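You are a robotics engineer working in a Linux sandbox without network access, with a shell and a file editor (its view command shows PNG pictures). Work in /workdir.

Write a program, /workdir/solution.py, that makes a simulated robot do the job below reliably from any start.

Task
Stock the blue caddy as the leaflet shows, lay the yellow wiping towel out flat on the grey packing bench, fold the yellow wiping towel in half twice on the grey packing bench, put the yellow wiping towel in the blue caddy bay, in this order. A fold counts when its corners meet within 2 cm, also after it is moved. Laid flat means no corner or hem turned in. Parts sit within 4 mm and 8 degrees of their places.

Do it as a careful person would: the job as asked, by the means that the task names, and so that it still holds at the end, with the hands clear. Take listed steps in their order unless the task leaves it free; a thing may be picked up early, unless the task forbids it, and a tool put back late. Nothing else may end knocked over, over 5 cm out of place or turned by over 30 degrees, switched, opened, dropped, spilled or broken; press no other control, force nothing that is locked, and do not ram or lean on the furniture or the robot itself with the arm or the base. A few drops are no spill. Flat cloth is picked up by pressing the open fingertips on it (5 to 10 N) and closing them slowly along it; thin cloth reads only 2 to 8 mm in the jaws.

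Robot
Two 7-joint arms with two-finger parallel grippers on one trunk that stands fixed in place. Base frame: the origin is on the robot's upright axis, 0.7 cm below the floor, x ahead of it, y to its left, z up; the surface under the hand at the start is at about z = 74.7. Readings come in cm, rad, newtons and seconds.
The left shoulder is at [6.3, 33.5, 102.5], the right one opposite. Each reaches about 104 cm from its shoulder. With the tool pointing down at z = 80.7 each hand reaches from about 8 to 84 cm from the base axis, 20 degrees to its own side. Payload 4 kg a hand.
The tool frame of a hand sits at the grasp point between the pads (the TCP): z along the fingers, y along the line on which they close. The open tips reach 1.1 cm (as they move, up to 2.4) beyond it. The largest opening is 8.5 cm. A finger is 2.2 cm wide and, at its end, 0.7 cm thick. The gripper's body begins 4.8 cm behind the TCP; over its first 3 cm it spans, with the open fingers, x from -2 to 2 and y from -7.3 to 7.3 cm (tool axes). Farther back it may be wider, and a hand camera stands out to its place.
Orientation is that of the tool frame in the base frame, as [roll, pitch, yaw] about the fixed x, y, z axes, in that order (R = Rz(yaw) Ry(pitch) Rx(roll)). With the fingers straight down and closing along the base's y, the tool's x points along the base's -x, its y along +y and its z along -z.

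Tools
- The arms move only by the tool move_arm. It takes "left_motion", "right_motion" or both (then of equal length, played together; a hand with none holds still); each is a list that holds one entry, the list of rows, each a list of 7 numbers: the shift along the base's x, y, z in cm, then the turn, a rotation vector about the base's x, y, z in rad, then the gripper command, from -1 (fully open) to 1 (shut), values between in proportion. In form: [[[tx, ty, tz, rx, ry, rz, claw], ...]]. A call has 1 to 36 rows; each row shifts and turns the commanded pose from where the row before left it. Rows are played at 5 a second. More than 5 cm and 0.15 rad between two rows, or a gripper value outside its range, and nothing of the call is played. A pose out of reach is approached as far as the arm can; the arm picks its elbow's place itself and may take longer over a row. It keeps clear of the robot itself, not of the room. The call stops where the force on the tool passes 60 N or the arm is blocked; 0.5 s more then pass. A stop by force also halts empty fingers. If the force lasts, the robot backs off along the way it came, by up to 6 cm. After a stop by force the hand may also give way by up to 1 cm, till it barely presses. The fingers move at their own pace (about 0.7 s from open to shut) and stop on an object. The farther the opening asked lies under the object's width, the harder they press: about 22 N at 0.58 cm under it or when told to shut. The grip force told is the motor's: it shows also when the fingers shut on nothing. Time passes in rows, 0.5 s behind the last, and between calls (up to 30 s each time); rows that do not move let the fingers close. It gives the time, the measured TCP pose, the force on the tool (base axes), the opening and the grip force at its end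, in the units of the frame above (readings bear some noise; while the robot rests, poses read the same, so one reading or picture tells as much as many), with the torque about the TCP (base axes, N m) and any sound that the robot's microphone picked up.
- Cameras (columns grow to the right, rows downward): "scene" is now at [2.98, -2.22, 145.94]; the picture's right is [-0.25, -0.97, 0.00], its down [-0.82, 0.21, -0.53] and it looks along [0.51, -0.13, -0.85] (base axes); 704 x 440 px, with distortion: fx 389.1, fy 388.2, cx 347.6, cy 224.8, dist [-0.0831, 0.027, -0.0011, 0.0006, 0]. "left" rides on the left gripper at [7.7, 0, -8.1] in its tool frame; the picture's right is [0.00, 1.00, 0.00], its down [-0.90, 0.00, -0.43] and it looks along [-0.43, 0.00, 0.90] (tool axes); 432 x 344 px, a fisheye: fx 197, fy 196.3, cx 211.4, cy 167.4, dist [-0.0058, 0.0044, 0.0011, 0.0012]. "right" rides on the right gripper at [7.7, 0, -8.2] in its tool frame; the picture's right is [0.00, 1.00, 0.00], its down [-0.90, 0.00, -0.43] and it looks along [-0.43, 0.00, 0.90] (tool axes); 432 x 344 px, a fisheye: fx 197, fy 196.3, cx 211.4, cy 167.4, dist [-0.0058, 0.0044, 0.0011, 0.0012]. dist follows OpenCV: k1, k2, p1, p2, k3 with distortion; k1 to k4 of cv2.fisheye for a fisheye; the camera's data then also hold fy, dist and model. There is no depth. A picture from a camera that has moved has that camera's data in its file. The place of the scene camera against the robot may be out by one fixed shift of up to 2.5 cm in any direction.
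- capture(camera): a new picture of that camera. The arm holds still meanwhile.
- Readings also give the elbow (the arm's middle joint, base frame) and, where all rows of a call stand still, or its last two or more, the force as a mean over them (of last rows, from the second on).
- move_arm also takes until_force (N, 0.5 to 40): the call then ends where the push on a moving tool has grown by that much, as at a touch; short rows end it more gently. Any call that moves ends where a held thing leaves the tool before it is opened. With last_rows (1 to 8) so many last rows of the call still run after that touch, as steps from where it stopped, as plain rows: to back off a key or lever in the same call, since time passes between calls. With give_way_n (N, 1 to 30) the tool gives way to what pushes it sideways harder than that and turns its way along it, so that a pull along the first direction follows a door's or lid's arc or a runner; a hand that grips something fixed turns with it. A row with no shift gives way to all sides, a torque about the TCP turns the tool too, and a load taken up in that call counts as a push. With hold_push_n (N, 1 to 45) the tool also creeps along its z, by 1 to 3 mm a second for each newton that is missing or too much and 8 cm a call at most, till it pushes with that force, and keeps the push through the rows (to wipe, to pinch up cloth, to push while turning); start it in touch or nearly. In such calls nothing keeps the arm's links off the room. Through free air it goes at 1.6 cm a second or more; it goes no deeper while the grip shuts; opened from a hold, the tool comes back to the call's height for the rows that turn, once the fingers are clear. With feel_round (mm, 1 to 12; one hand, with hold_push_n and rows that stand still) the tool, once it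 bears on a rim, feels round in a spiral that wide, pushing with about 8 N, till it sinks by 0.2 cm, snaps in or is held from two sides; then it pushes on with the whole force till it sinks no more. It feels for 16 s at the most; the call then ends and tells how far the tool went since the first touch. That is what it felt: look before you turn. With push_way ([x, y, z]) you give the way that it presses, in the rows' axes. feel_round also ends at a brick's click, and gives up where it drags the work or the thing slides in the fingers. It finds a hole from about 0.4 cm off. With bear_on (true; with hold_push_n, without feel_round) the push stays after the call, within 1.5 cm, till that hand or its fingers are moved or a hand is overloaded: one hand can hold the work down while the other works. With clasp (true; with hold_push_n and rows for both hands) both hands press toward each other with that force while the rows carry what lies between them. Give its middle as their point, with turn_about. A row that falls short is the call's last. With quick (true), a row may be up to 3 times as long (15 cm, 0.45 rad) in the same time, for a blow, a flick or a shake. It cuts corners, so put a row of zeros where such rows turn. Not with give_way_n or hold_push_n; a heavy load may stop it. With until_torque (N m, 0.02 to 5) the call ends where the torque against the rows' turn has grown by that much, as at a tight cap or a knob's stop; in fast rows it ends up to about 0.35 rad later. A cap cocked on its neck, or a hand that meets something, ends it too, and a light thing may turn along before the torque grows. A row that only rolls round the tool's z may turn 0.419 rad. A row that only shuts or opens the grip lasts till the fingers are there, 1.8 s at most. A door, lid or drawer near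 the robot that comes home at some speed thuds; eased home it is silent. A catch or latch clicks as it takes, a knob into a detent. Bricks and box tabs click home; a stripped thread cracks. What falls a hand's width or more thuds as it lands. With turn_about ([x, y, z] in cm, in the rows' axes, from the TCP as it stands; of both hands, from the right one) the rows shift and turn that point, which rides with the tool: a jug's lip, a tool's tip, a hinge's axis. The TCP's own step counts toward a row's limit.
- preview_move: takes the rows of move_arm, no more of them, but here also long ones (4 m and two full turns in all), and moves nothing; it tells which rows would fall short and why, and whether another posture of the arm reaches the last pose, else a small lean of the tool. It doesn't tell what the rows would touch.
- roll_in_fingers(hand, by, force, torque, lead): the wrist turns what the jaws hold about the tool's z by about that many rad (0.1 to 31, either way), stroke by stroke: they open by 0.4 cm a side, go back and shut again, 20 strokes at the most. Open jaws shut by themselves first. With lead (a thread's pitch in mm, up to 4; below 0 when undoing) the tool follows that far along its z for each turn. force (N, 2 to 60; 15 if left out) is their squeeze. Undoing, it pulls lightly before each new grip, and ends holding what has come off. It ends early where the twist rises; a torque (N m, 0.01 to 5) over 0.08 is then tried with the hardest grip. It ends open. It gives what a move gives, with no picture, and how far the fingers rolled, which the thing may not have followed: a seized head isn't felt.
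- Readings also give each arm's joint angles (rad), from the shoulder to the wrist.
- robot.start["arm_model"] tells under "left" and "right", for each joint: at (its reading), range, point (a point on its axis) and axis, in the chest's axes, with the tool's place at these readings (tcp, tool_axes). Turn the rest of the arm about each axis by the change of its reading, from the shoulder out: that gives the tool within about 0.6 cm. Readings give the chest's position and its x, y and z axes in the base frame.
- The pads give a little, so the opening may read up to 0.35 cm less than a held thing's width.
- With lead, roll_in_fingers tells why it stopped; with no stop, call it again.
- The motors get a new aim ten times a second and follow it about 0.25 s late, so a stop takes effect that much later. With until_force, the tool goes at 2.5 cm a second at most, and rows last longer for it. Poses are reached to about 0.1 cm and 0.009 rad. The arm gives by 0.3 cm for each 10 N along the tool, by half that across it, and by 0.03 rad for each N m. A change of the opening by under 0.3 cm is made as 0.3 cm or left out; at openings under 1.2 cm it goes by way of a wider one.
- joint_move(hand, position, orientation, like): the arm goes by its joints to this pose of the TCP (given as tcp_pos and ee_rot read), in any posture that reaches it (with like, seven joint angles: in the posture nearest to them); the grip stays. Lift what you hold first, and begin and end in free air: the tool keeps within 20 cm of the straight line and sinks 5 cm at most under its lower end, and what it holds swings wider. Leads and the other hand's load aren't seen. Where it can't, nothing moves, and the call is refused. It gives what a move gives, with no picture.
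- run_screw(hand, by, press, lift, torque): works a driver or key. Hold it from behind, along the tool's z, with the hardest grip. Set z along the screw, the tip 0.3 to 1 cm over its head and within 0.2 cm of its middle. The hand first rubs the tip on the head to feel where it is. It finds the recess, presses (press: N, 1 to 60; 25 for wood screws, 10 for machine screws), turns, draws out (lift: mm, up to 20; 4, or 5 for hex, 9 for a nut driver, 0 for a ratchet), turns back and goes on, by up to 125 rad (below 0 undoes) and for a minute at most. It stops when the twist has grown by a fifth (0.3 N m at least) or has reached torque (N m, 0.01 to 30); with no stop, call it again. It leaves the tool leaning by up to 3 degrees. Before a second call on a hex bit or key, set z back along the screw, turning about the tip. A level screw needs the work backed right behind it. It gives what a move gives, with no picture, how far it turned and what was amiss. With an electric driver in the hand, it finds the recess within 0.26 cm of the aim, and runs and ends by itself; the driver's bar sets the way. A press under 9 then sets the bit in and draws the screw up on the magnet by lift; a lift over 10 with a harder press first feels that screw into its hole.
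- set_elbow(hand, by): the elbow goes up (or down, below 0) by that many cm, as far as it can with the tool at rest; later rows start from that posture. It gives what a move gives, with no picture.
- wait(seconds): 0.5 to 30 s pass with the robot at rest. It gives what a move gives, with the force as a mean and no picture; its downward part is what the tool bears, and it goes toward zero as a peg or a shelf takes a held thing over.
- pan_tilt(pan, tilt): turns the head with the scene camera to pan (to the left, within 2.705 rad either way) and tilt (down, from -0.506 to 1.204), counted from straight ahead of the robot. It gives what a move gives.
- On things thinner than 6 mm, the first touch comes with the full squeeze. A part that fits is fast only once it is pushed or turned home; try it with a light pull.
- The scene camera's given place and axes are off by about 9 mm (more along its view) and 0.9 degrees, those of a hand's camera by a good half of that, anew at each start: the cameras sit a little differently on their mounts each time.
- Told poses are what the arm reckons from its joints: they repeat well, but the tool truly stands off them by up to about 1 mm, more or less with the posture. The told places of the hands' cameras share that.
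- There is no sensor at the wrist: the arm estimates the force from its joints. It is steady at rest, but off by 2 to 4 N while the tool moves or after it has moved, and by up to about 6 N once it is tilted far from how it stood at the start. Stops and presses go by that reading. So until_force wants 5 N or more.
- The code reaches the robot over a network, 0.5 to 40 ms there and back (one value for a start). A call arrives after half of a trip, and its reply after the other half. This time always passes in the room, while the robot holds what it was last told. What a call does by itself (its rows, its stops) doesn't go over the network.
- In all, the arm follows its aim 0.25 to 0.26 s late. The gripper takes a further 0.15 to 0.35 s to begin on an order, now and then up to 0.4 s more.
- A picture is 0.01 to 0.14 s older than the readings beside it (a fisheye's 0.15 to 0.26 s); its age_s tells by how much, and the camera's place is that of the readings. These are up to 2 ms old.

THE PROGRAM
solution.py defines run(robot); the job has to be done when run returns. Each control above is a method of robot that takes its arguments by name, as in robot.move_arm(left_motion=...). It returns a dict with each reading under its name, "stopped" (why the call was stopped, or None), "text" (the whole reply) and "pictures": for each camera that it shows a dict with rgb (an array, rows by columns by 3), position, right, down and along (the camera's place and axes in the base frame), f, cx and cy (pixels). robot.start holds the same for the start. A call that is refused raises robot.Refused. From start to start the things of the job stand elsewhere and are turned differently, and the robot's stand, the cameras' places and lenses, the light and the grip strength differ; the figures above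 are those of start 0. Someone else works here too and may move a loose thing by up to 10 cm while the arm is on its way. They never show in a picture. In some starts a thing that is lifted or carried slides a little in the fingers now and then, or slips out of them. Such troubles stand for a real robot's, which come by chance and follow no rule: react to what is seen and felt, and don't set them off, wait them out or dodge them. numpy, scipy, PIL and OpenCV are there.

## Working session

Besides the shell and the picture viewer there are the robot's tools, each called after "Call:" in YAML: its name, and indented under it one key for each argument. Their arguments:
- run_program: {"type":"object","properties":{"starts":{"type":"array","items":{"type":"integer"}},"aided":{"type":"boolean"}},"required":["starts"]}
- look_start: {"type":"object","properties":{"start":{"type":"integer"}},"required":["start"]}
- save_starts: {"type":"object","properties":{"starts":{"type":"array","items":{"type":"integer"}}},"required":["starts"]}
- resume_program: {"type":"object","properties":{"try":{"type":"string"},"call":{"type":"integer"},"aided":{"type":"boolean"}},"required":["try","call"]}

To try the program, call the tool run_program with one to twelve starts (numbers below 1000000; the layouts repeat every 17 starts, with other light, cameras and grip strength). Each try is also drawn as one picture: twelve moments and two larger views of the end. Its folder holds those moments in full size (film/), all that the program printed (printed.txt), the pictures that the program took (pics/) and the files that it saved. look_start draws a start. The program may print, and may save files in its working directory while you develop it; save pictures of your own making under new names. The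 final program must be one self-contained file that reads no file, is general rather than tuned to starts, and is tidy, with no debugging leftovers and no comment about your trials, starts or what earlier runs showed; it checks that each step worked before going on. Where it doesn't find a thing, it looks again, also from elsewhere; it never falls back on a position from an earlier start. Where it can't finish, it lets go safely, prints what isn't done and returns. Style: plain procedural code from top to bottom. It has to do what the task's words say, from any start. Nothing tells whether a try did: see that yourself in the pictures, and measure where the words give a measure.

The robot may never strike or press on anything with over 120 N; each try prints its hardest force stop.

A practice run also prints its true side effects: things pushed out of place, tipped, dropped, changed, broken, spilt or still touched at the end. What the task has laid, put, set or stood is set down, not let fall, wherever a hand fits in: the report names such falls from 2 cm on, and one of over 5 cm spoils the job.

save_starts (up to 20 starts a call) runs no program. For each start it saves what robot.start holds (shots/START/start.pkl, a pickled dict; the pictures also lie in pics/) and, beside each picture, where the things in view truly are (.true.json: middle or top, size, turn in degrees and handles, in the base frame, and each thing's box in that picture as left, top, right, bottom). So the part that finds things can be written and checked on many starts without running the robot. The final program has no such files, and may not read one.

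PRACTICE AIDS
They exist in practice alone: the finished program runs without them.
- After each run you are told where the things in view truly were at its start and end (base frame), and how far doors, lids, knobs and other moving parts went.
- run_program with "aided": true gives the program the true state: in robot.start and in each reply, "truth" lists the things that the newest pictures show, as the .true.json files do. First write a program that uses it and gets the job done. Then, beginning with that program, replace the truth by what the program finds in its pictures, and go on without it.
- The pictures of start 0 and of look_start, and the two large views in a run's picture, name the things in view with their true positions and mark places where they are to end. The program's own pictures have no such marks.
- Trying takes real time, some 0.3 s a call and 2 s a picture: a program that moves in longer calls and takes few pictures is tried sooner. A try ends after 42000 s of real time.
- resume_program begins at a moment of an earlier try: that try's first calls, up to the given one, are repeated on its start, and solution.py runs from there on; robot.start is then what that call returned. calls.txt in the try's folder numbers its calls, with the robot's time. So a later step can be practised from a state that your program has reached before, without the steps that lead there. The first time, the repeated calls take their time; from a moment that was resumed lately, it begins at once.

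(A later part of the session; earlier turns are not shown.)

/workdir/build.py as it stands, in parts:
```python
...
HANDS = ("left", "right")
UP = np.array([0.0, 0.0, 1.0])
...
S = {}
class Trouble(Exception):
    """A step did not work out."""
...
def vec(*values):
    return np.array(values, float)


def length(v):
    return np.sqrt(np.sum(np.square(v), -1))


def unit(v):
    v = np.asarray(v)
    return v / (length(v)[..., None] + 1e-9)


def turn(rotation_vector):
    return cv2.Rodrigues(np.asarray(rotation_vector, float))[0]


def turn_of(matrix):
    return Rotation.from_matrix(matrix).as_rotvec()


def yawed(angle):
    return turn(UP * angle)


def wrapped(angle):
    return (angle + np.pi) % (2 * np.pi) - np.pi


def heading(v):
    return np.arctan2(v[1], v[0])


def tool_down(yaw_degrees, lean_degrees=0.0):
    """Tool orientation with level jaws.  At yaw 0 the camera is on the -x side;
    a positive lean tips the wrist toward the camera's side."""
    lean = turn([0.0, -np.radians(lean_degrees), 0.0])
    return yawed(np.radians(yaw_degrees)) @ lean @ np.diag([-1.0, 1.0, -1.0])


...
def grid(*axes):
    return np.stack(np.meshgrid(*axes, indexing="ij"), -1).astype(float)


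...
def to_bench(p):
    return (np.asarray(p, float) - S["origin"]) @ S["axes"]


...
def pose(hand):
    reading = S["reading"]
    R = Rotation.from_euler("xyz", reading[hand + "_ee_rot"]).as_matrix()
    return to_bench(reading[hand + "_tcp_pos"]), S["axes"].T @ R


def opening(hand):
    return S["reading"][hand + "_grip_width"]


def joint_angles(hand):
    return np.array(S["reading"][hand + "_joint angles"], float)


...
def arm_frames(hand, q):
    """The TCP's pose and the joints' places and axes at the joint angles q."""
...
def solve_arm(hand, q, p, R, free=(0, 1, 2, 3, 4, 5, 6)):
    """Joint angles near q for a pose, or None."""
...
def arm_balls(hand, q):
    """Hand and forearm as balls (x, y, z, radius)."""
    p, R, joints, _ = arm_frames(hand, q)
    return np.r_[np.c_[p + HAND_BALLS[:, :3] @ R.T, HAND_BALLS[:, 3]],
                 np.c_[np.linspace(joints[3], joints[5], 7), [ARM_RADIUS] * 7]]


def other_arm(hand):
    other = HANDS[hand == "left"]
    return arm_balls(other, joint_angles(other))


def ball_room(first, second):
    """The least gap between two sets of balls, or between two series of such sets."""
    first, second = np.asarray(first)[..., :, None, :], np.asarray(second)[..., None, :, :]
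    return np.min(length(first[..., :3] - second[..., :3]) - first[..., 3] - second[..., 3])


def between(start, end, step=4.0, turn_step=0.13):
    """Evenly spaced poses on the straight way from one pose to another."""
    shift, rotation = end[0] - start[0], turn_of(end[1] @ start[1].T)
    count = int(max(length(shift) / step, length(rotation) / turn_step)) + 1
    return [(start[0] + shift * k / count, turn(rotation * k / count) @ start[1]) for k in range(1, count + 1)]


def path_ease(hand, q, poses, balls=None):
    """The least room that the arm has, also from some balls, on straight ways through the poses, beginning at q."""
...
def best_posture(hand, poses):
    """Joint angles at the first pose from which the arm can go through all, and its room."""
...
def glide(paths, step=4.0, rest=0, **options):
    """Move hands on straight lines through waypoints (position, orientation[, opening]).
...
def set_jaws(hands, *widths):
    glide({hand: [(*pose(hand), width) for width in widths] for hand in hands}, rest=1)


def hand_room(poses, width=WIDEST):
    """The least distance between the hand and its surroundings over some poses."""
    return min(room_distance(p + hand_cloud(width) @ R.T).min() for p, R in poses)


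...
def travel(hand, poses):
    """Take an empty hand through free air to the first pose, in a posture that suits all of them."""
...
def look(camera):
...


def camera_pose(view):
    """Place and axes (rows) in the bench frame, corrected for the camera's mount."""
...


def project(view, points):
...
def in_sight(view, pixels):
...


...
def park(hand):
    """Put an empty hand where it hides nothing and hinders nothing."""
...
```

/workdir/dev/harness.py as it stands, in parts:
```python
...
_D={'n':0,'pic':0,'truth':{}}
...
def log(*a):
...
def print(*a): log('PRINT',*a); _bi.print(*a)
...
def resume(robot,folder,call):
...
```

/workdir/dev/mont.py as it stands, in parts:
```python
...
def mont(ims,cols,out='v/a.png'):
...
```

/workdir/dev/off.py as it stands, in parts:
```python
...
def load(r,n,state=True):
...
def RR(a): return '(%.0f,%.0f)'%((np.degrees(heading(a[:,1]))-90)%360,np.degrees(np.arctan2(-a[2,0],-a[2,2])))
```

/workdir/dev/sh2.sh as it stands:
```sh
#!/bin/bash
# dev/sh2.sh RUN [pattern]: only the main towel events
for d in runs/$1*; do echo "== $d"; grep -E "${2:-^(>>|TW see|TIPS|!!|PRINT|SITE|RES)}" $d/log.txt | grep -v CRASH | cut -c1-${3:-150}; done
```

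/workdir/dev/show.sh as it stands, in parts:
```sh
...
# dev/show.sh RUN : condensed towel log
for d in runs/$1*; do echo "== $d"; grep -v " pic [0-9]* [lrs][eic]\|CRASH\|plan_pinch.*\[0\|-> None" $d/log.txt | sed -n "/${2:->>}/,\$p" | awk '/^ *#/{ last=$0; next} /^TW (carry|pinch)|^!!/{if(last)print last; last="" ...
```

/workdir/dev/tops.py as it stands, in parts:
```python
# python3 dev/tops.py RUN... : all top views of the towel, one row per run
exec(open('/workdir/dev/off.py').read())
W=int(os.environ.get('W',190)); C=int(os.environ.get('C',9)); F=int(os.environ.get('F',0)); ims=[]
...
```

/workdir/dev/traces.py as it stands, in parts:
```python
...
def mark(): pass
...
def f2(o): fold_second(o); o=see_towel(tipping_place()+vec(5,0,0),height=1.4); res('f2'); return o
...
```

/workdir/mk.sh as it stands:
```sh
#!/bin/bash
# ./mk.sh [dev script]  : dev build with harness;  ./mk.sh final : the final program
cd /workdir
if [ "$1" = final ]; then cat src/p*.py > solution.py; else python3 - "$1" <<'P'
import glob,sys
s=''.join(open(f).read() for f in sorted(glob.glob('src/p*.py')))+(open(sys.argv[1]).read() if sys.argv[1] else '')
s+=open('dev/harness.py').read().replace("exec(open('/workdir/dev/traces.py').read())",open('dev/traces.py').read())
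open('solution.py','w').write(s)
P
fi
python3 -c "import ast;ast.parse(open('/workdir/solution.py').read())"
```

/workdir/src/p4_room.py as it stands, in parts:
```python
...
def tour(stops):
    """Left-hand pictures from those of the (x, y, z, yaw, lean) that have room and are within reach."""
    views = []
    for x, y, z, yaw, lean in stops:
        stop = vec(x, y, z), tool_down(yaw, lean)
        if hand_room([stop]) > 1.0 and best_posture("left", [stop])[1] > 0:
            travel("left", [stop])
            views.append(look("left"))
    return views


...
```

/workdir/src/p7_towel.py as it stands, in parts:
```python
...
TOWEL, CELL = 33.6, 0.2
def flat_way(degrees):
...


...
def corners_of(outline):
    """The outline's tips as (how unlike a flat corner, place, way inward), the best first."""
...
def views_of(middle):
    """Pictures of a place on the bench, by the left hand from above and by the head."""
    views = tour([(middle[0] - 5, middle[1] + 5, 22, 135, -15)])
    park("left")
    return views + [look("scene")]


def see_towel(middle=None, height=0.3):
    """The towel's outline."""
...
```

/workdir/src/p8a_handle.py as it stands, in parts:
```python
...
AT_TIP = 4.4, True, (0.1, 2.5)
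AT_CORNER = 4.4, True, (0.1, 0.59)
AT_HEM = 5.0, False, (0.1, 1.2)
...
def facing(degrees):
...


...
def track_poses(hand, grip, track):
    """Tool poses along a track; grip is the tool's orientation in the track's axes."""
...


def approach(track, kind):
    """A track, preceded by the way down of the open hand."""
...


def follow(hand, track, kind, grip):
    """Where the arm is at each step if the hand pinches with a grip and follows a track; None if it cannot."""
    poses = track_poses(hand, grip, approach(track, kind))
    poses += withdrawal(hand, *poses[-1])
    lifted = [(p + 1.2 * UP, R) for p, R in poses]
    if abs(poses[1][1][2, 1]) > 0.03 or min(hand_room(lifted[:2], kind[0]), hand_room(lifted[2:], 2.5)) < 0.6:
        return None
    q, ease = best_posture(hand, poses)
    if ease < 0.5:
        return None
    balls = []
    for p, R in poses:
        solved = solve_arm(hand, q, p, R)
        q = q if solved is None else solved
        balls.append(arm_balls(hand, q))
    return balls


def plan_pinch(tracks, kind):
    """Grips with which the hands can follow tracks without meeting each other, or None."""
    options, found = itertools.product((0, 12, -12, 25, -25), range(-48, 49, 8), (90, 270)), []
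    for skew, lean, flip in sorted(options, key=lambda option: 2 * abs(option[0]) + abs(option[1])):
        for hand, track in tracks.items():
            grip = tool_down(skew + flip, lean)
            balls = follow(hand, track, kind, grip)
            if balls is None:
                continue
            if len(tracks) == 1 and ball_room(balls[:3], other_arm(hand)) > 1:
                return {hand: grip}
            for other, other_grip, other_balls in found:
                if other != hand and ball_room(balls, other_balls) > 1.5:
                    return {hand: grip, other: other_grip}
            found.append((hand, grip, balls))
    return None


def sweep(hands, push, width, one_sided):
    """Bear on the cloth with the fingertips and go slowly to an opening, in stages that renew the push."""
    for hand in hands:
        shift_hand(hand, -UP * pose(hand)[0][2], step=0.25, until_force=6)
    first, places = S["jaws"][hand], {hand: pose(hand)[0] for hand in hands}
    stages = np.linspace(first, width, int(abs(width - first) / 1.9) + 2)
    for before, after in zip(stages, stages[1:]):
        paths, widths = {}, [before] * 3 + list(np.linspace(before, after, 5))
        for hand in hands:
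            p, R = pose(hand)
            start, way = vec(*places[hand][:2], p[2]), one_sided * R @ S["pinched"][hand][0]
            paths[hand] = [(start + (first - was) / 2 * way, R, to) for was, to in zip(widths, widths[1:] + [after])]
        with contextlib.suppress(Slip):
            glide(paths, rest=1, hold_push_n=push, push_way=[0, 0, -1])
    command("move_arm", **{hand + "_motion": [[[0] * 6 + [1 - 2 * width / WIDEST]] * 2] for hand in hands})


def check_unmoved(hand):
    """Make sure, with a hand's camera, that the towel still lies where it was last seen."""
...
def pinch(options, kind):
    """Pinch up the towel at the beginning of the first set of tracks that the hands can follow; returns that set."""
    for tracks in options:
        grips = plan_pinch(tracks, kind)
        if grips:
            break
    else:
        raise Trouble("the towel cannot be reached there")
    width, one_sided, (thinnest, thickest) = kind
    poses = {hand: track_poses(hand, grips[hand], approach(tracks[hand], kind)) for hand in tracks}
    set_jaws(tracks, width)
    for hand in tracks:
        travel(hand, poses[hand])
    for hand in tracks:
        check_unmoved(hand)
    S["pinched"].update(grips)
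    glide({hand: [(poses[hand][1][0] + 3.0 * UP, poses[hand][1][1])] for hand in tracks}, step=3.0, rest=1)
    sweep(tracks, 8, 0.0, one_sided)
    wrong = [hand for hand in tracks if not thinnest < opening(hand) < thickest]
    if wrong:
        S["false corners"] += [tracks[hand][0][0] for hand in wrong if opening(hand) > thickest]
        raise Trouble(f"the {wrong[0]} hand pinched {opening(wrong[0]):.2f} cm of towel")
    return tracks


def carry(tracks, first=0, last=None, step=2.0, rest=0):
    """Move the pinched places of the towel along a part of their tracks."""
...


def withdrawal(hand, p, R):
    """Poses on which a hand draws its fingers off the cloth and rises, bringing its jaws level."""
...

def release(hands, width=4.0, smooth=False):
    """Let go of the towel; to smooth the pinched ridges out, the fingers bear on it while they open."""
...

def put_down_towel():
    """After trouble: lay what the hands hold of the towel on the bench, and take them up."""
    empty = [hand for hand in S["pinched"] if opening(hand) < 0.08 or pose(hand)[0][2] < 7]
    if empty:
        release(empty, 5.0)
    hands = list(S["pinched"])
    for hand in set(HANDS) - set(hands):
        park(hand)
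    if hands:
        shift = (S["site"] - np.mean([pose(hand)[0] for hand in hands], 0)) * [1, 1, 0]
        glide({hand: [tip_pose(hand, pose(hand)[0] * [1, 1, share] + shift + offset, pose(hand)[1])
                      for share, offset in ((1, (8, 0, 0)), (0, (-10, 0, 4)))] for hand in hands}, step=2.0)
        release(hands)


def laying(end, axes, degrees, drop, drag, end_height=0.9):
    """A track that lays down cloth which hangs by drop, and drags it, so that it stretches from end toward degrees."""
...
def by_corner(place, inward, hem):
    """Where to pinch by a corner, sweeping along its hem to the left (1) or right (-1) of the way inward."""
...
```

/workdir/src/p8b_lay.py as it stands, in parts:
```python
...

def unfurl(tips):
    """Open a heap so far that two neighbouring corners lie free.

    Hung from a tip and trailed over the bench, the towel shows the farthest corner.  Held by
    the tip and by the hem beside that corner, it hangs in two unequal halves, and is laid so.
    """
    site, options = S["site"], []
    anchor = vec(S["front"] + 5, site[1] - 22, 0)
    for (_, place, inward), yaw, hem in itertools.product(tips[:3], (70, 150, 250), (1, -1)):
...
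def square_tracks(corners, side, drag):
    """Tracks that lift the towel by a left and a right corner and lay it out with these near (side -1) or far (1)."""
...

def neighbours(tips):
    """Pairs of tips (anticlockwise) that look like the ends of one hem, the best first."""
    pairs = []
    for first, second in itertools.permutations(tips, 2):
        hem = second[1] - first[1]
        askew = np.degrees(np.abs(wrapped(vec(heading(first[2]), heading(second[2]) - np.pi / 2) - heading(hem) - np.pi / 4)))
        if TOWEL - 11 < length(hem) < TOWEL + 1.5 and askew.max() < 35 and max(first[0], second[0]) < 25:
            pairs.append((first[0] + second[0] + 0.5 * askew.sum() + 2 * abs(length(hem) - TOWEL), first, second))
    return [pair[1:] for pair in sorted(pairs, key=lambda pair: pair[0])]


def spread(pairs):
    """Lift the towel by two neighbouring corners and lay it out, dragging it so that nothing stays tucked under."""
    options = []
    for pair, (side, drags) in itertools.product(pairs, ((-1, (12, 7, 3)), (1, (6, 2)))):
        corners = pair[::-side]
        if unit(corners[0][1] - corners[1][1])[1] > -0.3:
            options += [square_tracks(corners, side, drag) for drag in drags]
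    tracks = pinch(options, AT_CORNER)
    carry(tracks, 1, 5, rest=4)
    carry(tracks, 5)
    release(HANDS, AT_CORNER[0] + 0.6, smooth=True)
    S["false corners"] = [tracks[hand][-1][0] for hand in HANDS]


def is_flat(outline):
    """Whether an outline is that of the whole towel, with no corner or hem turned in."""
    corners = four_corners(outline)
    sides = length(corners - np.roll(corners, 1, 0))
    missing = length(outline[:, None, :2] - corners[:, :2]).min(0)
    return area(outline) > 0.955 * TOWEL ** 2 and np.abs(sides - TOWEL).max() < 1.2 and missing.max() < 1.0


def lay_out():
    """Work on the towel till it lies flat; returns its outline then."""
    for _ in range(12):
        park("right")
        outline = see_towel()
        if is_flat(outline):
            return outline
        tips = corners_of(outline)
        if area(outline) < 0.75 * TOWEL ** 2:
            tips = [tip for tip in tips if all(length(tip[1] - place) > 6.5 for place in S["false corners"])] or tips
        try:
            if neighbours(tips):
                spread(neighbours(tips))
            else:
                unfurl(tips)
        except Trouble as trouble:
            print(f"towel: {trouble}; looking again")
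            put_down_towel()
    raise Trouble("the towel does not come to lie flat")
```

View /workdir/v/a.png

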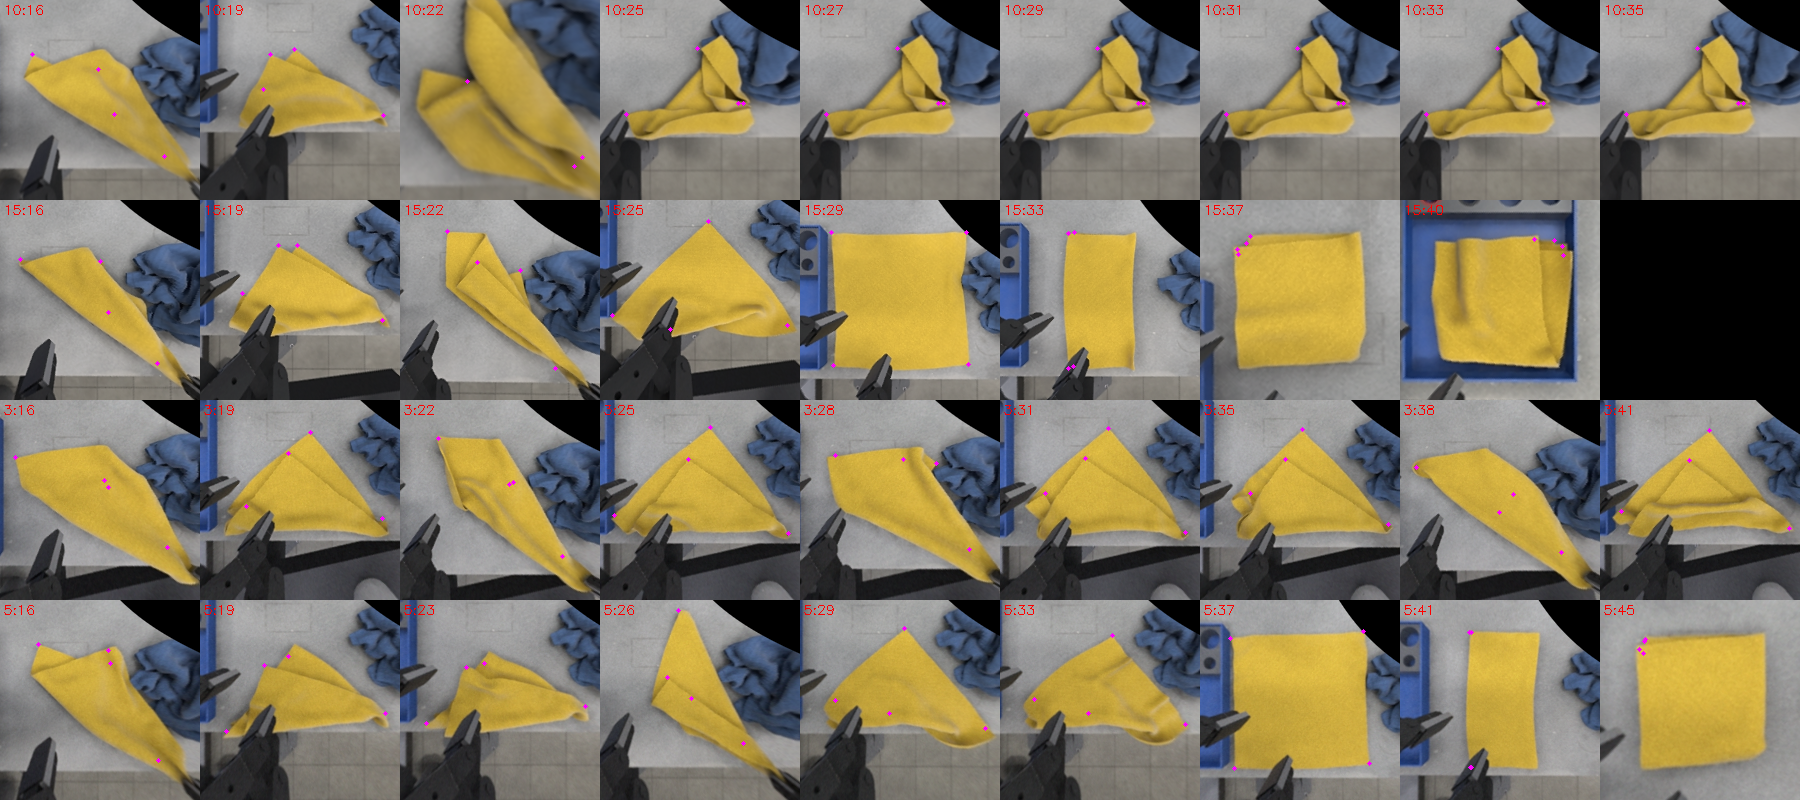

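```bash
cd /workdir && for r in 030 039; do echo $r; grep -E "^(TW|>>)" runs/${r}_start16/log.txt | tail -n 9 | cut -c1-110; done; grep -A14 "plan_pinch" runs/039_start16/log.txt | grep move_ | sed -E 's/R\([^)]*\)//g; s/q3 [-0-9.]* ey [-0-9.]*//g' | tail -n 8 | cut -c1-150
```

```text
030
TW carry pic 6 (-19.0 -19.9 0.6) (14.8 -19.8 0.4) (14.8 -21.0 0.3) (-18.8 -21.5 0.3) open 0.50 top 3.13
TW see pic 8 (-19.0 -19.8 0.6) (14.8 -19.9 0.3) (14.8 -21.0 0.3) (-18.8 -21.4 0.3) open 0.51 top 3.53
>> mark at call 208
TW tc pic 9 (-19.0 -19.8 0.6) (14.8 -19.9 0.3) (14.8 -21.0 0.3) (-18.8 -21.4 0.3) open 0.51 top 3.53
TW carry pic 12 (-3.5 -19.1 4.2) (-0.0 -19.6 4.2) (-0.8 -20.3 3.7) (-2.8 -20.1 3.6) open 0.09 top 20.43
TW carry pic 13 (19.8 -19.9 1.8) (24.9 -19.8 2.9) (22.9 -20.6 1.9) (20.7 -20.5 1.8) open 0.09 top 18.43
TW carry pic 14 (13.8 -19.8 0.3) (14.9 -19.1 1.3) (15.4 -20.4 1.3) (14.5 -20.6 0.8) open 0.25 top 4.03
TW see pic 16 (13.8 -19.8 0.3) (15.0 -19.1 1.3) (15.4 -20.4 1.3) (14.6 -20.6 0.8) open 0.27 top 3.43
>> mark at call 236
039
>> fold_second at call 209
TW pinch 4 (-15.5 -20.3 1.0) (11.5 -20.6 0.6) (11.7 -21.2 0.3) (-15.4 -20.7 0.3) open 0.41 top 4.0 
TW carry 5 (20.2 -15.0 1.8) (24.3 -15.6 3.0) (24.1 -16.3 1.5) (21.2 -15.6 1.3) open 0.10 top 18.0 
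TW carry 6 (15.2 -14.6 0.3) (16.3 -15.0 1.5) (16.8 -16.0 0.9) (16.7 -15.3 0.3) open 0.25 top 3.6 
#215 move_ t516 l [ -1.81 -23.09 5.58]  F [0 0 1] w 7.44  r [ -1.76 -36.02 5.63]  F [0 0 0] w 7.47  
#216 move_ t519 l [ -1.79 -23.08 2.49]  F [-1 1 4] w 7.44  {until_force:6}
#217 move_ t524 r [ -1.69 -35.97 2.18]  F [1 0 5] w 7.20  {until_force:6}
#218 move_ t526 l [ -1.76 -23.17 2.79]  F [-3 0 9] w 5.49  r [ -1.62 -36.04 2.54]  F [2 0 8] w 5.52  {hold_push_n:8}
#219 move_ t530 l [ -1.82 -23.09 3.1 ]  F [-2 -1 7] w 3.60  r [ -1.62 -35.96 2.84]  F [0 0 8] w 3.63  {hold_push_n:8}
#220 move_ t534 l [ -1.77 -23.06 3.22]  F [-4 0 8] w 1.77  r [ -1.77 -35.92 2.96]  F [0 0 9] w 1.83  {hold_push_n:8}
#221 move_ t536 l [ -1.8 -23.13 3.23]  F [-2 0 7] w 0.81  r [ -1.8 -35.91 3. ]  F [0 1 7] w 0.96  {hold_push_n:8}
#222 move_ t537 l [ -1.8 -23.13 3.23]  F [-2 0 8] w 0.81  r [ -1.8 -35.91 3. ]  F [-1 1 8] w 0.96  
```

```bash
cd /workdir && python3 - <<'P'
f='src/p8b_lay.py'; s=open(f).read()
a=s.index('def unfurl('); b=s.index('def neighbours(')
s=s[:a]+'''def square_tracks(starts, side, drag):
    """Tracks that lift the towel by a left and a right corner and lay it out with these near (side -1) or far (1)."""
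    tracks, across = {}, unit((starts[0][0] - starts[1][0]) * [1, 1, 0])
    twist = wrapped(np.pi / 2 - heading(across))
    for hand, (point, axes), sign in zip(HANDS, starts, (1, -1)):
        corner = TOWEL / 2 * vec(side, sign, 0)
        end, end_axes = by_corner(S["site"] + corner, -corner, side * sign)
        offset = 0.97 * (end - S["site"])[1] * across
        tracks[hand] = [(point, axes), (point + 14 * UP, axes)]
        tracks[hand] += [(S["site"] + yawed(share * twist) @ offset + height * TOWEL * UP,
                          turn(share * turn_of(end_axes @ axes.T)) @ axes) for share, height in ((0.1, 0.9), (0.55, 1.05))]
        tracks[hand] += laying(end, end_axes, 90 + 90 * side, TOWEL - 2, drag)
    return tracks


def straight_run(outline, first, way):
    """How far an outline goes on straight from one of its points, forward (1) or backward (-1)."""
    points = np.roll(outline, -first, 0)[::way][round(1.5 / CELL):round(TOWEL / CELL)]
    off = np.cross(unit(points[round(4 / CELL)] - points[0]), points - points[0])[:, 2]
    return 1.5 + CELL * np.argmax(np.r_[np.abs(off) > 0.3 + 0.08 * length(points - points[0]), True])


def trail(tips):
    """Hang the towel from a tip by the right hand and trail it over the bench; returns the hand's track from there."""
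    anchor, options = vec(S["front"] + 5, S["site"][1] - 22, 0), []
    onward = [(anchor + [18, 2, 31], facing(80))] + laying(anchor, facing(80), 0, 26, 4, 2.0)
    finish = square_tracks([(anchor + [20, 15, 0], facing(225)), onward[-1]], 1, 2)["right"]
    for (_, place, inward), yaw, hem in itertools.product(tips[:3], (45, 135, 225), (-1, 1)):
        point, axes = by_corner(place, inward, hem)
        options.append({"right": [(point, axes), (point + 12 * UP, axes), (S["site"] + [10, 3, 36], facing(yaw))]
                        + laying(anchor + [0, 4, 0], facing(yaw), 43, 40, 1, 8.0) + onward + finish})
    tracks = pinch(options, AT_TIP)
    carry(tracks, 1, 4, step=3.0, rest=4)
    carry(tracks, 4, 8)
    return tracks["right"][7:14]


def unfurl(tips):
    """Open a heap, of which one tip can be pinched.

    Trailed by a corner, the towel shows the opposite one.  Held by the first and by the hem beside
    the opposite one, it hangs in two unequal halves; laid down so, a neighbour of the first corner
    sticks out alone.  By these two it is laid out.
    """
    right, options = trail(tips), []
    outline = see_towel(S["site"] + [8, 3, 0]) * [1, 1, 0]
    tail = np.argmax(length(outline - right[0][0]))
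    for run, way in sorted(((straight_run(outline, tail, way), way) for way in (1, -1)), reverse=True):
        steps = np.rint((np.clip(run - 3.5, 5, 9) * way + vec(-2, 0, 2)) / CELL).astype(int)
        before, hem, after = outline[(tail + steps) % len(outline)]
        axes = yawed(heading(after - before))
        line = hem + 1.4 * axes[:, 1] - right[0][0]
        span, turned = vec(0, length(line) - 1.5, 0), yawed(np.pi / 2 - heading(line)) @ axes
        options.append({"left": [(right[0][0] + line, axes)] + [(p + span, turned) for p, _ in right[1:]]})
    tracks = {"right": right, **pinch(options, AT_HEM)}
    carry(tracks, 1, 3, rest=4)
    carry(tracks, 3)
    release(["left"])

    S["false corners"], options = [tracks[hand][-1][0] for hand in HANDS], []
    tips = [tip for tip in corners_of(see_towel()) if 25 < length(tip[1] - right[-1][0]) < TOWEL + 1]
    for (_, place, inward), hem, drag in itertools.product(tips, (1, -1), (6, 2)):
        if place[0] > right[-1][0][0] + 12:
            options.append(square_tracks([by_corner(place, inward, hem), right[-1]], 1, drag))
    lay_square(options)


def lay_square(options):
    """Lift the towel by two neighbouring corners and lay it out, dragging it so that nothing stays tucked under."""
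    tracks = pinch(options, AT_CORNER)
    carry(tracks, 1, 5, rest=4)
    carry(tracks, 5)
    release(HANDS, AT_CORNER[0] + 0.6, smooth=True)
    S["false corners"] = [tracks[hand][-1][0] for hand in HANDS]


'''+s[b:]
a=s.index('def spread('); b=s.index('def is_flat(')
s=s[:a]+'''def spread(pairs):
    """Lay the towel out anew by one of some pairs of corners, keeping the same face up."""
    options = []
    for pair, (side, drags) in itertools.product(pairs[:3], ((1, (6, 2)), (-1, (12, 4)))):
        starts = [by_corner(*corner[1:], side * sign) for corner, sign in zip(pair[::-side], (1, -1))]
        if unit(starts[0][0] - starts[1][0])[1] > -0.3:
            options += [square_tracks(starts, side, drag) for drag in drags]
    lay_square(options)


'''+s[b:]
s=s.replace('''    for _ in range(12):
        park("right")''','''    failures = 0
    for _ in range(12):
        park("right")''').replace('''            if neighbours(tips):
                spread(neighbours(tips))
            else:
                unfurl(tips)
''','''            if neighbours(tips) and failures % 3 < 2:
                spread(neighbours(tips))
            else:
                unfurl(tips)
            failures = 0
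''').replace('''            put_down_towel()
''','''            failures += 1
            put_down_towel()
''')
open(f,'w').write(s)

f='src/p8a_handle.py'; s=open(f).read()
a=s.index('def follow('); b=s.index('def sweep(')
s=s[:a]+'''def follow(hand, track, kind, grip):
    """Where the arm is at each step if the hand pinches with a grip and follows a track; None if it cannot."""
    holding = hand in S["pinched"]
    poses = track_poses(hand, grip, track[:1] * 2 + track if holding else approach(track, kind))
    poses += withdrawal(hand, *poses[-1])
    lifted = [(p + 1.2 * UP, R) for p, R in poses]
    if holding:
        q, ease = joint_angles(hand), path_ease(hand, joint_angles(hand), poses) + 0.5
    elif abs(poses[1][1][2, 1]) > 0.03 or min(hand_room(lifted[:2], kind[0]), hand_room(lifted[2:], 2.5)) < 0.6:
        return None
    else:
        q, ease = best_posture(hand, poses)
    if ease < 0.5:
        return None
    balls = []
    for p, R in poses:
        solved = solve_arm(hand, q, p, R)
        q = q if solved is None else solved
        balls.append(arm_balls(hand, q))
    return balls


def plan_pinch(tracks, kind):
    """Grips with which the hands can follow tracks without meeting each other, or None; a hand that holds keeps its."""
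    options = itertools.product((0, 12, -12, 25, -25), range(-48, 49, 8), (90, 270), sorted(tracks))
    options = sorted(options, key=lambda o: (2 * abs(o[0]) + abs(o[1])) * (2 if o[3] == "left" else 1))
    grips, found = [(hand, grip) for hand, grip in S["pinched"].items() if hand in tracks], []
    grips += [(hand, tool_down(skew + flip, lean)) for skew, lean, flip, hand in options if hand not in S["pinched"]]
    for hand, grip in grips:
        balls = follow(hand, tracks[hand], kind, grip)
        if balls is None:
            continue
        if len(tracks) == 1 and ball_room(balls[:3], other_arm(hand)) > 1:
            return {hand: grip}
        for other, other_grip, other_balls in found:
            if other != hand and ball_room(balls, other_balls) > 1.5:
                return {hand: grip, other: other_grip}
        found.append((hand, grip, balls))
    return None


'''+s[b:]
a=s.index('    width, one_sided, (thinnest, thickest) = kind'); b=s.index('    if wrong:')
s=s[:a]+'''    width, one_sided, (thinnest, thickest) = kind
    hands = [hand for hand in tracks if hand not in S["pinched"]]
    poses = {hand: track_poses(hand, grips[hand], approach(tracks[hand], kind)) for hand in hands}
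    set_jaws(hands, width)
    for hand in hands:
        travel(hand, poses[hand])
    check_unmoved(hands[0])
    S["pinched"].update(grips)
    glide({hand: [(poses[hand][1][0] + 3.0 * UP, poses[hand][1][1])] for hand in hands}, step=3.0, rest=1)
    sweep(hands, 8, 0.0, one_sided)
    wrong = [hand for hand in hands if not thinnest < opening(hand) < thickest]
'''+s[b:]
s=s.replace("(0.1, 0.59)","(0.1, 0.66)")
open(f,'w').write(s)
f='src/p7_towel.py'; s=open(f).read()
s=s.replace("(middle[0] - 5, middle[1] + 5, 22, 135, -15)","(middle[0] - 7, middle[1] + 8, 24, 130, -10)")
open(f,'w').write(s)
P
cat > dev/e10.py <<'P'
exec(open('dev/off.py').read())
# which part of the towel area does a view pose see?
v=load('041_start3',19); site=S['site']
g=site+grid(np.arange(24,-23,-4),np.arange(22,-31,-2),[.3])[:,:,0]
p0,R0=pose('left'); c,a=camera_pose(v); cl=(c-p0)@R0; al=a@R0; out=[]
for x,y,z,yaw,lean in ((-5,5,22,135,-15),(-7,8,24,130,-10),(-9,9,26,130,-15),(-12,4,26,160,-15),(-13,0,27,175,-15)):
    p,R=site+vec(x,y,z),tool_down(yaw,lean); camera_pose=lambda v:(p+R@cl,al@R.T)
    out.append([''.join('.#'[int(not b)] for b in r) for r in in_sight(v,project(v,g))]); print((p+R@cl-site).round(),end=' ')
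print()
for r in zip(*out): print(*r)
P
python3 dev/e10.py
```

```text
[-2.  1. 33.] [-3.  3. 34.] [-6.  5. 37.] [-7.  2. 37.] [-8. -1. 38.] 
................########### ..............############# ...............############ .........################## ....#######################
..................######### ...............############ .................########## .............############## ..............###..........
...................######## ................########### ..................######### ....................####### ...........................
......................##### .................########## ...................######## ........................... ...........................
........................### ...................######## .....................###### ........................... ...........................
........................... .....................###### .......................#### ........................... ...........................
........................... ........................### ..........................# ........................... ...........................
######..................... ##......................... #.......................... ........................... ...........................
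####....................... ###........................ ###........................ ........................... ...........................
#.......##................. ........................... #.......................... ........................... ...........................
......####................. .....##.................... ......#.................... .#####..................... ...........................
#....#####................. ...####.................... ....####................... #####.....###.............. ....####.....###...........
```

```bash
cd /workdir && python3 - <<'P'
f='src/p7_towel.py'; s=open(f).read()
s=s.replace('''    views = tour([(middle[0] - 7, middle[1] + 8, 24, 130, -10)])
''','''    for back, left, yaw in ((13, 2, 170), (10, 5, 155), (5, 5, 135)):
        views = tour([(middle[0] - back, middle[1] + left, 25, yaw, -15)])
        if views:
            break
''')
open(f,'w').write(s)
f='src/p4_room.py'; s=open(f).read()
s=s.replace('''        if hand_room([stop]) > 1.0 and best_posture("left", [stop])[1] > 0:
''','''        q, ease = best_posture("left", [stop])
        if ease > 0 and min(hand_room([stop]), ball_room(arm_balls("left", q), other_arm("left"))) > 1.0:
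''')
open(f,'w').write(s)
P
cat > dev/e8.py <<'P'
exec(open('dev/off.py').read())
def fake(options,kind):
    t=time.time()
    for k,tr in enumerate(options):
        g=plan_pinch(tr,kind)
        if g:
            print('|',k,*[h[0]+RR(x) for h,x in g.items()],'%.0fs'%(time.time()-t),end=' ')
            for h in g:
                if h not in S['pinched']: S['reading'][h+'_joint angles']=best_posture(h,(lambda P:P+withdrawal(h,*P[-1]))(track_poses(h,g[h],approach(tr[h],kind))))[0]
            S['pinched'].update(g); return tr
    print('| NONE',end=' '); raise Trouble()
def carry(tr,a=0,b=None,**k):
    for h in tr:
        for P in track_poses(h,S['pinched'][h],tr[h][a:b]):
            for p,R in between(arm_frames(h,joint_angles(h))[:2],P,6,.25): S['reading'][h+'_joint angles']=solve_arm(h,joint_angles(h),p,R)
def release(hs,*a,**k):
    for h in hs: del S['pinched'][h]; S['reading'][h+'_joint angles']=Q0[h]
pinch=fake; park=lambda h:None; Q0={}
_staged=staged
def staged(st): _staged(st); Q0.update({h:joint_angles(h) for h in HANDS})
def poly(P):
    P=np.c_[np.array(P+P[:1],float),np.zeros(len(P)+1)]; al=np.r_[0,np.cumsum(length(np.diff(P,axis=0)))]
    return np.transpose([np.interp(np.arange(0,al[-1],CELL),al,c) for c in P.T])
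for st in range(17):
    staged(st); print(st,end=' '); O=[poly([(-18,-50),(13,-37),(12,-18),(2,-19)]),poly([(-16,-55),(10,-33),(-14,-13)])]
    see_towel=lambda *a,**k: O.pop(0)
    with contextlib.suppress(Trouble): unfurl([(3,vec(9.4,-37.8,0),flat_way(88))])
    print()
P
python3 dev/e8.py | sed 's/,-0)/)/g'
```

```text
0 | 0 r(90) 0s | 0 l(90) 0s | 0 l(270) r(90) 0s 
1 | 0 r(270,-8) 1s | 0 l(90) 0s | 0 l(90) r(270,-8) 0s 
2 | 0 r(90) 0s | 0 l(90) 0s | 0 l(270) r(90) 0s 
3 | 0 r(270,-16) 1s | 0 l(90,-8) 0s | 1 l(270) r(270,-16) 7s 
4 | 0 r(90) 0s | 0 l(90) 0s | 1 l(90) r(90) 9s 
5 | 0 r(90,-24) 1s | 0 l(90) 0s | 0 l(90) r(90,-24) 0s 
6 | 0 r(90) 0s | 0 l(90) 0s | 0 l(90) r(90) 0s 
7 | 0 r(270,-8) 1s | 0 l(90) 0s | 1 l(90) r(270,-8) 8s 
8 | 0 r(90) 0s | 0 l(90) 0s | 0 l(90) r(90) 0s 
9 | 0 r(90) 0s | 0 l(90) 0s | 0 l(270) r(90) 0s 
10 | 1 r(90,-32) 11s | 0 l(90) 0s | 0 l(90) r(90,-32) 0s 
11 | 0 r(90) 0s | 0 l(90) 0s | 0 l(90) r(90) 0s 
12 | 0 r(90,-8) 0s | 0 l(90) 0s | 0 l(90) r(90,-8) 0s 
13 | 0 r(90,-16) 0s | 0 l(90) 0s | 0 l(90) r(90,-16) 0s 
14 | 0 r(90) 0s | 0 l(90) 0s | 0 l(90) r(90) 0s 
15 | 0 r(90) 0s | 0 l(90,-16) 0s | 0 l(90) r(90) 0s 
16 | 0 r(90) 0s | 0 l(90) 0s | 0 l(90) r(90) 0s 
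```

```bash
cd /workdir && cat >> dev/traces.py <<'P'
def pop():
    L=open('/workdir/dev/queue.txt').read().strip().split('\n'); open('/workdir/dev/queue.txt','w').write('\n'.join(L[1:])); log('RES',L[0]); return L[0]
def lay4(tag):
    look('scene'); c=to_bench(_D['truth']['yellow wiping towel']['own_corners'])
    if 'order' not in _D:
        i=np.argsort(c[:,0]); n,f=[j[np.argsort(c[j,2])] for j in (i[:2],i[2:])]; _D['order']=[n[1],n[0],f[0],f[1]]
    c=c[_D['order']]; log('RES  ',tag,_D['pic'],*[a+'('+' '.join('%.1f'%v for v in (c[1:,k]-c[0,k] if k<2 else c[:,2]))+')' for k,a in enumerate('xyz')],*[opening(h) for h in S['pinched']])
P
cat > dev/d4.py <<'P'
def fold(options,kind):
    lay4('before'); tracks=pinch(options,kind); log('RES',*[x for h,g in S['pinched'].items() for x in (h[0],g)]); lay4('pinch'); look('left')
    carry(tracks,1,2,step=1.6,rest=3); lay4('hang')
    carry(tracks,2,5,step=1.6,rest=5); lay4('tipped')
    carry(tracks,5,step=1.3); lay4('laid'); look('left')
    release(HANDS,S['open']); lay4('free'); park('right')
def dev_run(robot):
    _D['film']=False; P=dict(b2=.5,inset=2.6,drop=13,tips=(.5,.8),deep=3.2,open=4); ck,q=eval(pop()); P.update(q)
    resume(robot,*ck); S.update(P); S.setdefault('false corners',[]); globals()['TWO_LAYERS']=(S.get('w',7.4),False,(.3,2))
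    o=f2(S['towel']); mark()
P
echo "('041_start15',155),dict()" > dev/queue.txt; ./mk.sh dev/d4.py
```

```text
(no output)
```

Call:
resume_program:
  try: "041_start15"
  call: 155
  aided: true

```text
start 15: the program ran to its end; ended at 449 s after 31 calls; force stops 0; side effects: none; picture: runs/042_start15/film.png
truly, at the start (base frame, cm): soda wash bottle middle [89.5, 31.2, 80.1], turned -5.0 degrees; top-up water bottle middle [71.9, 26.2, 81.6], turned -98.0 degrees; terminal grease tub middle [65.0, 34.8, 77.5], turned -98.0 degrees; bulb hydrometer middle [64.0, 27.2, 82.0], turned -98.0 degrees; spare fuse tube middle [46.5, 42.1, 77.7], turned 99.0 degrees; plus post adapter middle [84.5, 33.8, 76.7], turned 145.0 degrees; minus post adapter middle [42.5, 34.7, 76.7], turned 12.0 degrees; terminal brush middle [42.0, 27.8, 78.6], turned -98.0 degrees; yellow wiping towel middle [55.2, -15.7, 76.2], its own corners [[53.0, -19.2, 74.6], [45.3, -13.1, 74.6], [52.9, -6.7, 76.6], [62.5, -28.6, 74.6]], 30% lying open; grey packing bench top [72.5, -29.3, 74.3], turned -98.0 degrees; blue caddy bay top [52.7, 10.9, 74.8], turned -98.0 degrees; supplies stand middle [60.5, 31.5, 75.3], turned -98.0 degrees; blue call-out caddy middle [58.2, 10.2, 76.1], turned -98.0 degrees; blue work t-shirt middle [51.5, -47.9, 78.4], its own corners (two of the hem, then the upper outer ends) [[57.6, -35.1, 74.5], [53.2, -48.2, 74.4], [45.0, -38.4, 74.6], [60.2, -42.1, 74.4]], the middle of its top edge [48.8, -61.6, 75.2], 13% lying open
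truly, at the end (base frame, cm): soda wash bottle middle [89.5, 31.2, 80.1], turned -5.0 degrees; top-up water bottle middle [71.9, 26.2, 81.6], turned -98.0 degrees; terminal grease tub middle [65.0, 34.8, 77.5], turned -98.0 degrees; bulb hydrometer middle [64.0, 27.2, 82.0], turned -98.0 degrees; spare fuse tube middle [46.5, 42.1, 77.7], turned 99.0 degrees; plus post adapter middle [84.5, 33.8, 76.7], turned 145.0 degrees; minus post adapter middle [42.5, 34.7, 76.7], turned 12.0 degrees; terminal brush middle [42.0, 27.8, 78.6], turned -98.0 degrees; yellow wiping towel middle [68.9, -14.8, 75.6], its own corners [[76.3, -8.0, 74.6], [77.8, -8.7, 74.9], [78.7, -8.4, 75.3], [77.4, -7.5, 76.5]], 26% lying open; grey packing bench top [72.5, -29.3, 74.3], turned -98.0 degrees; blue caddy bay top [52.7, 10.9, 74.8], turned -98.0 degrees; blue work t-shirt middle [51.4, -47.8, 78.4], its own corners (two of the hem, then the upper outer ends) [[56.8, -33.7, 74.5], [53.2, -48.2, 74.5], [45.0, -38.3, 74.6], [60.2, -42.1, 74.4]], the middle of its top edge [48.8, -61.6, 75.2], 13% lying open; supplies stand middle [60.5, 31.5, 75.3], turned -98.0 degrees; blue call-out caddy middle [58.1, 10.2, 76.1], turned -98.0 degrees
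```

```bash
cd /workdir; dev/sh2.sh 042 '^(!!|PRINT|RES)'
```

```text
== runs/042_start15
RES ('041_start15',155),dict()
RES before 1 x(0.5 34.0 33.7) y(-1.1 -1.3 0.1) z(0.9 0.4 0.4 1.1)
RES pinch l 0.89 r 1.18
RES r R(90,16,0) l R(-90,8,0)
RES pinch 3 x(0.2 27.9 27.3) y(-1.1 -1.6 -0.3) z(1.0 0.4 0.4 1.2) 1.18 0.89
RES hang 5 x(0.9 2.8 5.0) y(-0.7 -0.2 1.0) z(4.4 3.7 3.9 5.9) 0.96 0.89
RES tipped 6 x(1.1 2.7 5.0) y(-0.4 0.0 1.3) z(2.2 2.1 2.9 5.9) 0.96 0.85
RES laid 7 x(1.6 2.4 1.0) y(-0.5 -0.1 0.6) z(0.4 0.7 1.1 2.3) 0.93 0.89
RES free 9 x(1.6 2.4 1.0) y(-0.5 -0.1 0.6) z(0.4 0.7 1.1 2.3)
RES f2 x [1.6 2.4 1. ] y [-0.5 -0.1 0.6] z [0.4 0.7 1.1 2.3] GAP 2.4
```

```bash
cd /workdir
sed -i "s/sweep(hands, 8, 0.0, one_sided)/sweep(hands, S.get('push', 8), 0.0, one_sided)/" src/p8a_handle.py
sed -i "s/lay4('before'); /_D['q']=lay4('before'); /; s/; lay4('tipped')//; s/; lay4('free')//; s/ lay4('laid');//; s/(S.get('w',7.4),False/(S.get('w',7.4),S.get('one',False)/" dev/d4.py
cat > dev/queue.txt <<'P'
('041_start15',155),dict(w=6.0,b2=.9)
('041_start15',155),dict(w=8.4,b2=.9,push=12,inset=2.0)
P
./mk.sh dev/d4.py
```

```text
(no output)
```

Call:
resume_program:
  try: "041_start15"
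  call: 155
  aided: true

```text
start 15: the program ran to its end; ended at 444 s after 28 calls; force stops 0; side effects: none; picture: runs/043_start15/film.png
truly, at the start (base frame, cm): soda wash bottle middle [89.5, 31.2, 80.1], turned -5.0 degrees; top-up water bottle middle [71.9, 26.2, 81.6], turned -98.0 degrees; terminal grease tub middle [65.0, 34.8, 77.5], turned -98.0 degrees; bulb hydrometer middle [64.0, 27.2, 82.0], turned -98.0 degrees; spare fuse tube middle [46.5, 42.1, 77.7], turned 99.0 degrees; plus post adapter middle [84.5, 33.8, 76.7], turned 145.0 degrees; minus post adapter middle [42.5, 34.7, 76.7], turned 12.0 degrees; terminal brush middle [42.0, 27.8, 78.6], turned -98.0 degrees; yellow wiping towel middle [55.2, -15.7, 76.2], its own corners [[53.0, -19.2, 74.6], [45.3, -13.1, 74.6], [52.9, -6.7, 76.6], [62.5, -28.6, 74.6]], 30% lying open; grey packing bench top [72.5, -29.3, 74.3], turned -98.0 degrees; blue caddy bay top [52.7, 10.9, 74.8], turned -98.0 degrees; supplies stand middle [60.5, 31.5, 75.3], turned -98.0 degrees; blue call-out caddy middle [58.2, 10.2, 76.1], turned -98.0 degrees; blue work t-shirt middle [51.5, -47.9, 78.4], its own corners (two of the hem, then the upper outer ends) [[57.6, -35.1, 74.5], [53.2, -48.2, 74.4], [45.0, -38.4, 74.6], [60.2, -42.1, 74.4]], the middle of its top edge [48.8, -61.6, 75.2], 13% lying open
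truly, at the end (base frame, cm): soda wash bottle middle [89.5, 31.2, 80.1], turned -5.0 degrees; top-up water bottle middle [71.9, 26.2, 81.6], turned -98.0 degrees; terminal grease tub middle [65.0, 34.8, 77.5], turned -98.0 degrees; bulb hydrometer middle [64.0, 27.2, 82.0], turned -98.0 degrees; spare fuse tube middle [46.5, 42.1, 77.7], turned 99.0 degrees; plus post adapter middle [84.5, 33.8, 76.7], turned 145.0 degrees; minus post adapter middle [42.5, 34.7, 76.7], turned 12.0 degrees; terminal brush middle [42.0, 27.8, 78.6], turned -98.0 degrees; yellow wiping towel middle [69.7, -14.8, 75.4], its own corners [[77.8, -6.9, 74.6], [79.3, -8.2, 75.1], [79.6, -9.8, 75.4], [77.6, -7.6, 76.5]], 28% lying open; grey packing bench top [72.5, -29.3, 74.3], turned -98.0 degrees; blue caddy bay top [52.7, 10.9, 74.8], turned -98.0 degrees; blue work t-shirt middle [51.4, -47.8, 78.4], its own corners (two of the hem, then the upper outer ends) [[56.8, -33.7, 74.5], [53.2, -48.2, 74.5], [45.0, -38.3, 74.6], [60.2, -42.1, 74.4]], the middle of its top edge [48.8, -61.6, 75.2], 13% lying open; supplies stand middle [60.5, 31.5, 75.3], turned -98.0 degrees; blue call-out caddy middle [58.1, 10.2, 76.1], turned -98.0 degrees
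```

Call:
resume_program:
  try: "041_start15"
  call: 155
  aided: true

```text
start 15: the program ran to its end; ended at 448 s after 29 calls; force stops 0; side effects: none; picture: runs/044_start15/film.png
truly, at the start (base frame, cm): soda wash bottle middle [89.5, 31.2, 80.1], turned -5.0 degrees; top-up water bottle middle [71.9, 26.2, 81.6], turned -98.0 degrees; terminal grease tub middle [65.0, 34.8, 77.5], turned -98.0 degrees; bulb hydrometer middle [64.0, 27.2, 82.0], turned -98.0 degrees; spare fuse tube middle [46.5, 42.1, 77.7], turned 99.0 degrees; plus post adapter middle [84.5, 33.8, 76.7], turned 145.0 degrees; minus post adapter middle [42.5, 34.7, 76.7], turned 12.0 degrees; terminal brush middle [42.0, 27.8, 78.6], turned -98.0 degrees; yellow wiping towel middle [55.2, -15.7, 76.2], its own corners [[53.0, -19.2, 74.6], [45.3, -13.1, 74.6], [52.9, -6.7, 76.6], [62.5, -28.6, 74.6]], 30% lying open; grey packing bench top [72.5, -29.3, 74.3], turned -98.0 degrees; blue caddy bay top [52.7, 10.9, 74.8], turned -98.0 degrees; supplies stand middle [60.5, 31.5, 75.3], turned -98.0 degrees; blue call-out caddy middle [58.2, 10.2, 76.1], turned -98.0 degrees; blue work t-shirt middle [51.5, -47.9, 78.4], its own corners (two of the hem, then the upper outer ends) [[57.6, -35.1, 74.5], [53.2, -48.2, 74.4], [45.0, -38.4, 74.6], [60.2, -42.1, 74.4]], the middle of its top edge [48.8, -61.6, 75.2], 13% lying open
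truly, at the end (base frame, cm): soda wash bottle middle [89.5, 31.2, 80.1], turned -5.0 degrees; top-up water bottle middle [71.9, 26.2, 81.6], turned -98.0 degrees; terminal grease tub middle [65.0, 34.8, 77.5], turned -98.0 degrees; bulb hydrometer middle [64.0, 27.2, 82.0], turned -98.0 degrees; spare fuse tube middle [46.5, 42.1, 77.7], turned 99.0 degrees; plus post adapter middle [84.5, 33.8, 76.7], turned 145.0 degrees; minus post adapter middle [42.5, 34.7, 76.7], turned 12.0 degrees; terminal brush middle [42.0, 27.8, 78.6], turned -98.0 degrees; yellow wiping towel middle [68.1, -14.8, 75.6], its own corners [[75.9, -7.3, 74.6], [77.4, -8.2, 75.1], [78.0, -9.5, 75.4], [76.6, -7.9, 76.5]], 26% lying open; grey packing bench top [72.5, -29.3, 74.3], turned -98.0 degrees; blue caddy bay top [52.7, 10.9, 74.8], turned -98.0 degrees; blue work t-shirt middle [51.4, -47.8, 78.4], its own corners (two of the hem, then the upper outer ends) [[56.8, -33.7, 74.5], [53.2, -48.2, 74.5], [45.0, -38.3, 74.6], [60.2, -42.1, 74.4]], the middle of its top edge [48.8, -61.6, 75.2], 13% lying open; supplies stand middle [60.5, 31.5, 75.3], turned -98.0 degrees; blue call-out caddy middle [58.1, 10.2, 76.1], turned -98.0 degrees
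```

```bash
cd /workdir; dev/sh2.sh '04[34]' '^(!!|PRINT|RES)' | grep -v "before\|^RES pinch [lr]"; cat > dev/raw.py <<'P'
# python3 dev/raw.py RUN:n ... : raw hand pictures, cropped round the fingertips
exec(open('/workdir/dev/off.py').read())
W=int(os.environ.get('W',330)); Z=int(os.environ.get('Z',260)); ims=[]
for a in sys.argv[1:]:
    r,ns=a.split(':')
    for n in ns.split(','):
        v=load(r,int(n)); raw=np.clip(v['rgb'][:,:,::-1]*160,0,255).astype('u1'); cam=v['camera']
        p,R=pose(cam if cam!='scene' else 'left'); u,w=project(v,p+2*R[:,2]); k=W/Z
        im=cv2.warpAffine(raw,np.array([[k,0,W/2-k*u],[0,k,W*.6-k*w]]),(W,W),flags=cv2.INTER_CUBIC); cv2.putText(im,r[:3]+':'+n,(3,14),0,.45,(0,0,255),1); ims.append(im)
mont(ims,min(len(ims),int(os.environ.get('C',6))))
P
rm -f v/a.png; W=290 Z=200 python3 dev/raw.py 042:4,8 043:4,6 044:4,6
```

```text
== runs/043_start15
RES ('041_start15',155),dict(w=6.0,b2=.9)
RES r R(90,16,0) l R(-90,8,0)
RES pinch 3 x(0.3 29.6 29.0) y(-1.2 -1.6 -0.2) z(1.0 0.4 0.4 1.2) 1.11 1.15
RES hang 5 x(1.2 2.9 4.3) y(-1.5 -2.6 -1.0) z(3.0 2.1 2.0 4.1) 1.11 1.04
RES f2 x [ 1.6 2.1 -0.1] y [-1.1 -2.7 -0.7] z [0.4 0.9 1.2 2.3] GAP 3.4
== runs/044_start15
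RES ('041_start15',155),dict(w=8.4,b2=.9,push=12,inset=2.0)
RES r R(90,16,0) l R(-90,-0,0)
RES pinch 3 x(0.3 26.9 26.0) y(-1.1 -1.5 -0.2) z(1.0 0.4 0.4 1.2) 1.07 1.18
RES hang 5 x(2.1 2.7 3.4) y(-1.2 -2.3 -1.1) z(4.1 3.5 3.5 4.9) 1.07 1.15
RES f2 x [1.6 2.4 0.8] y [-0.7 -1.9 -0.5] z [0.4 0.9 1.2 2.3] GAP 3.0
```

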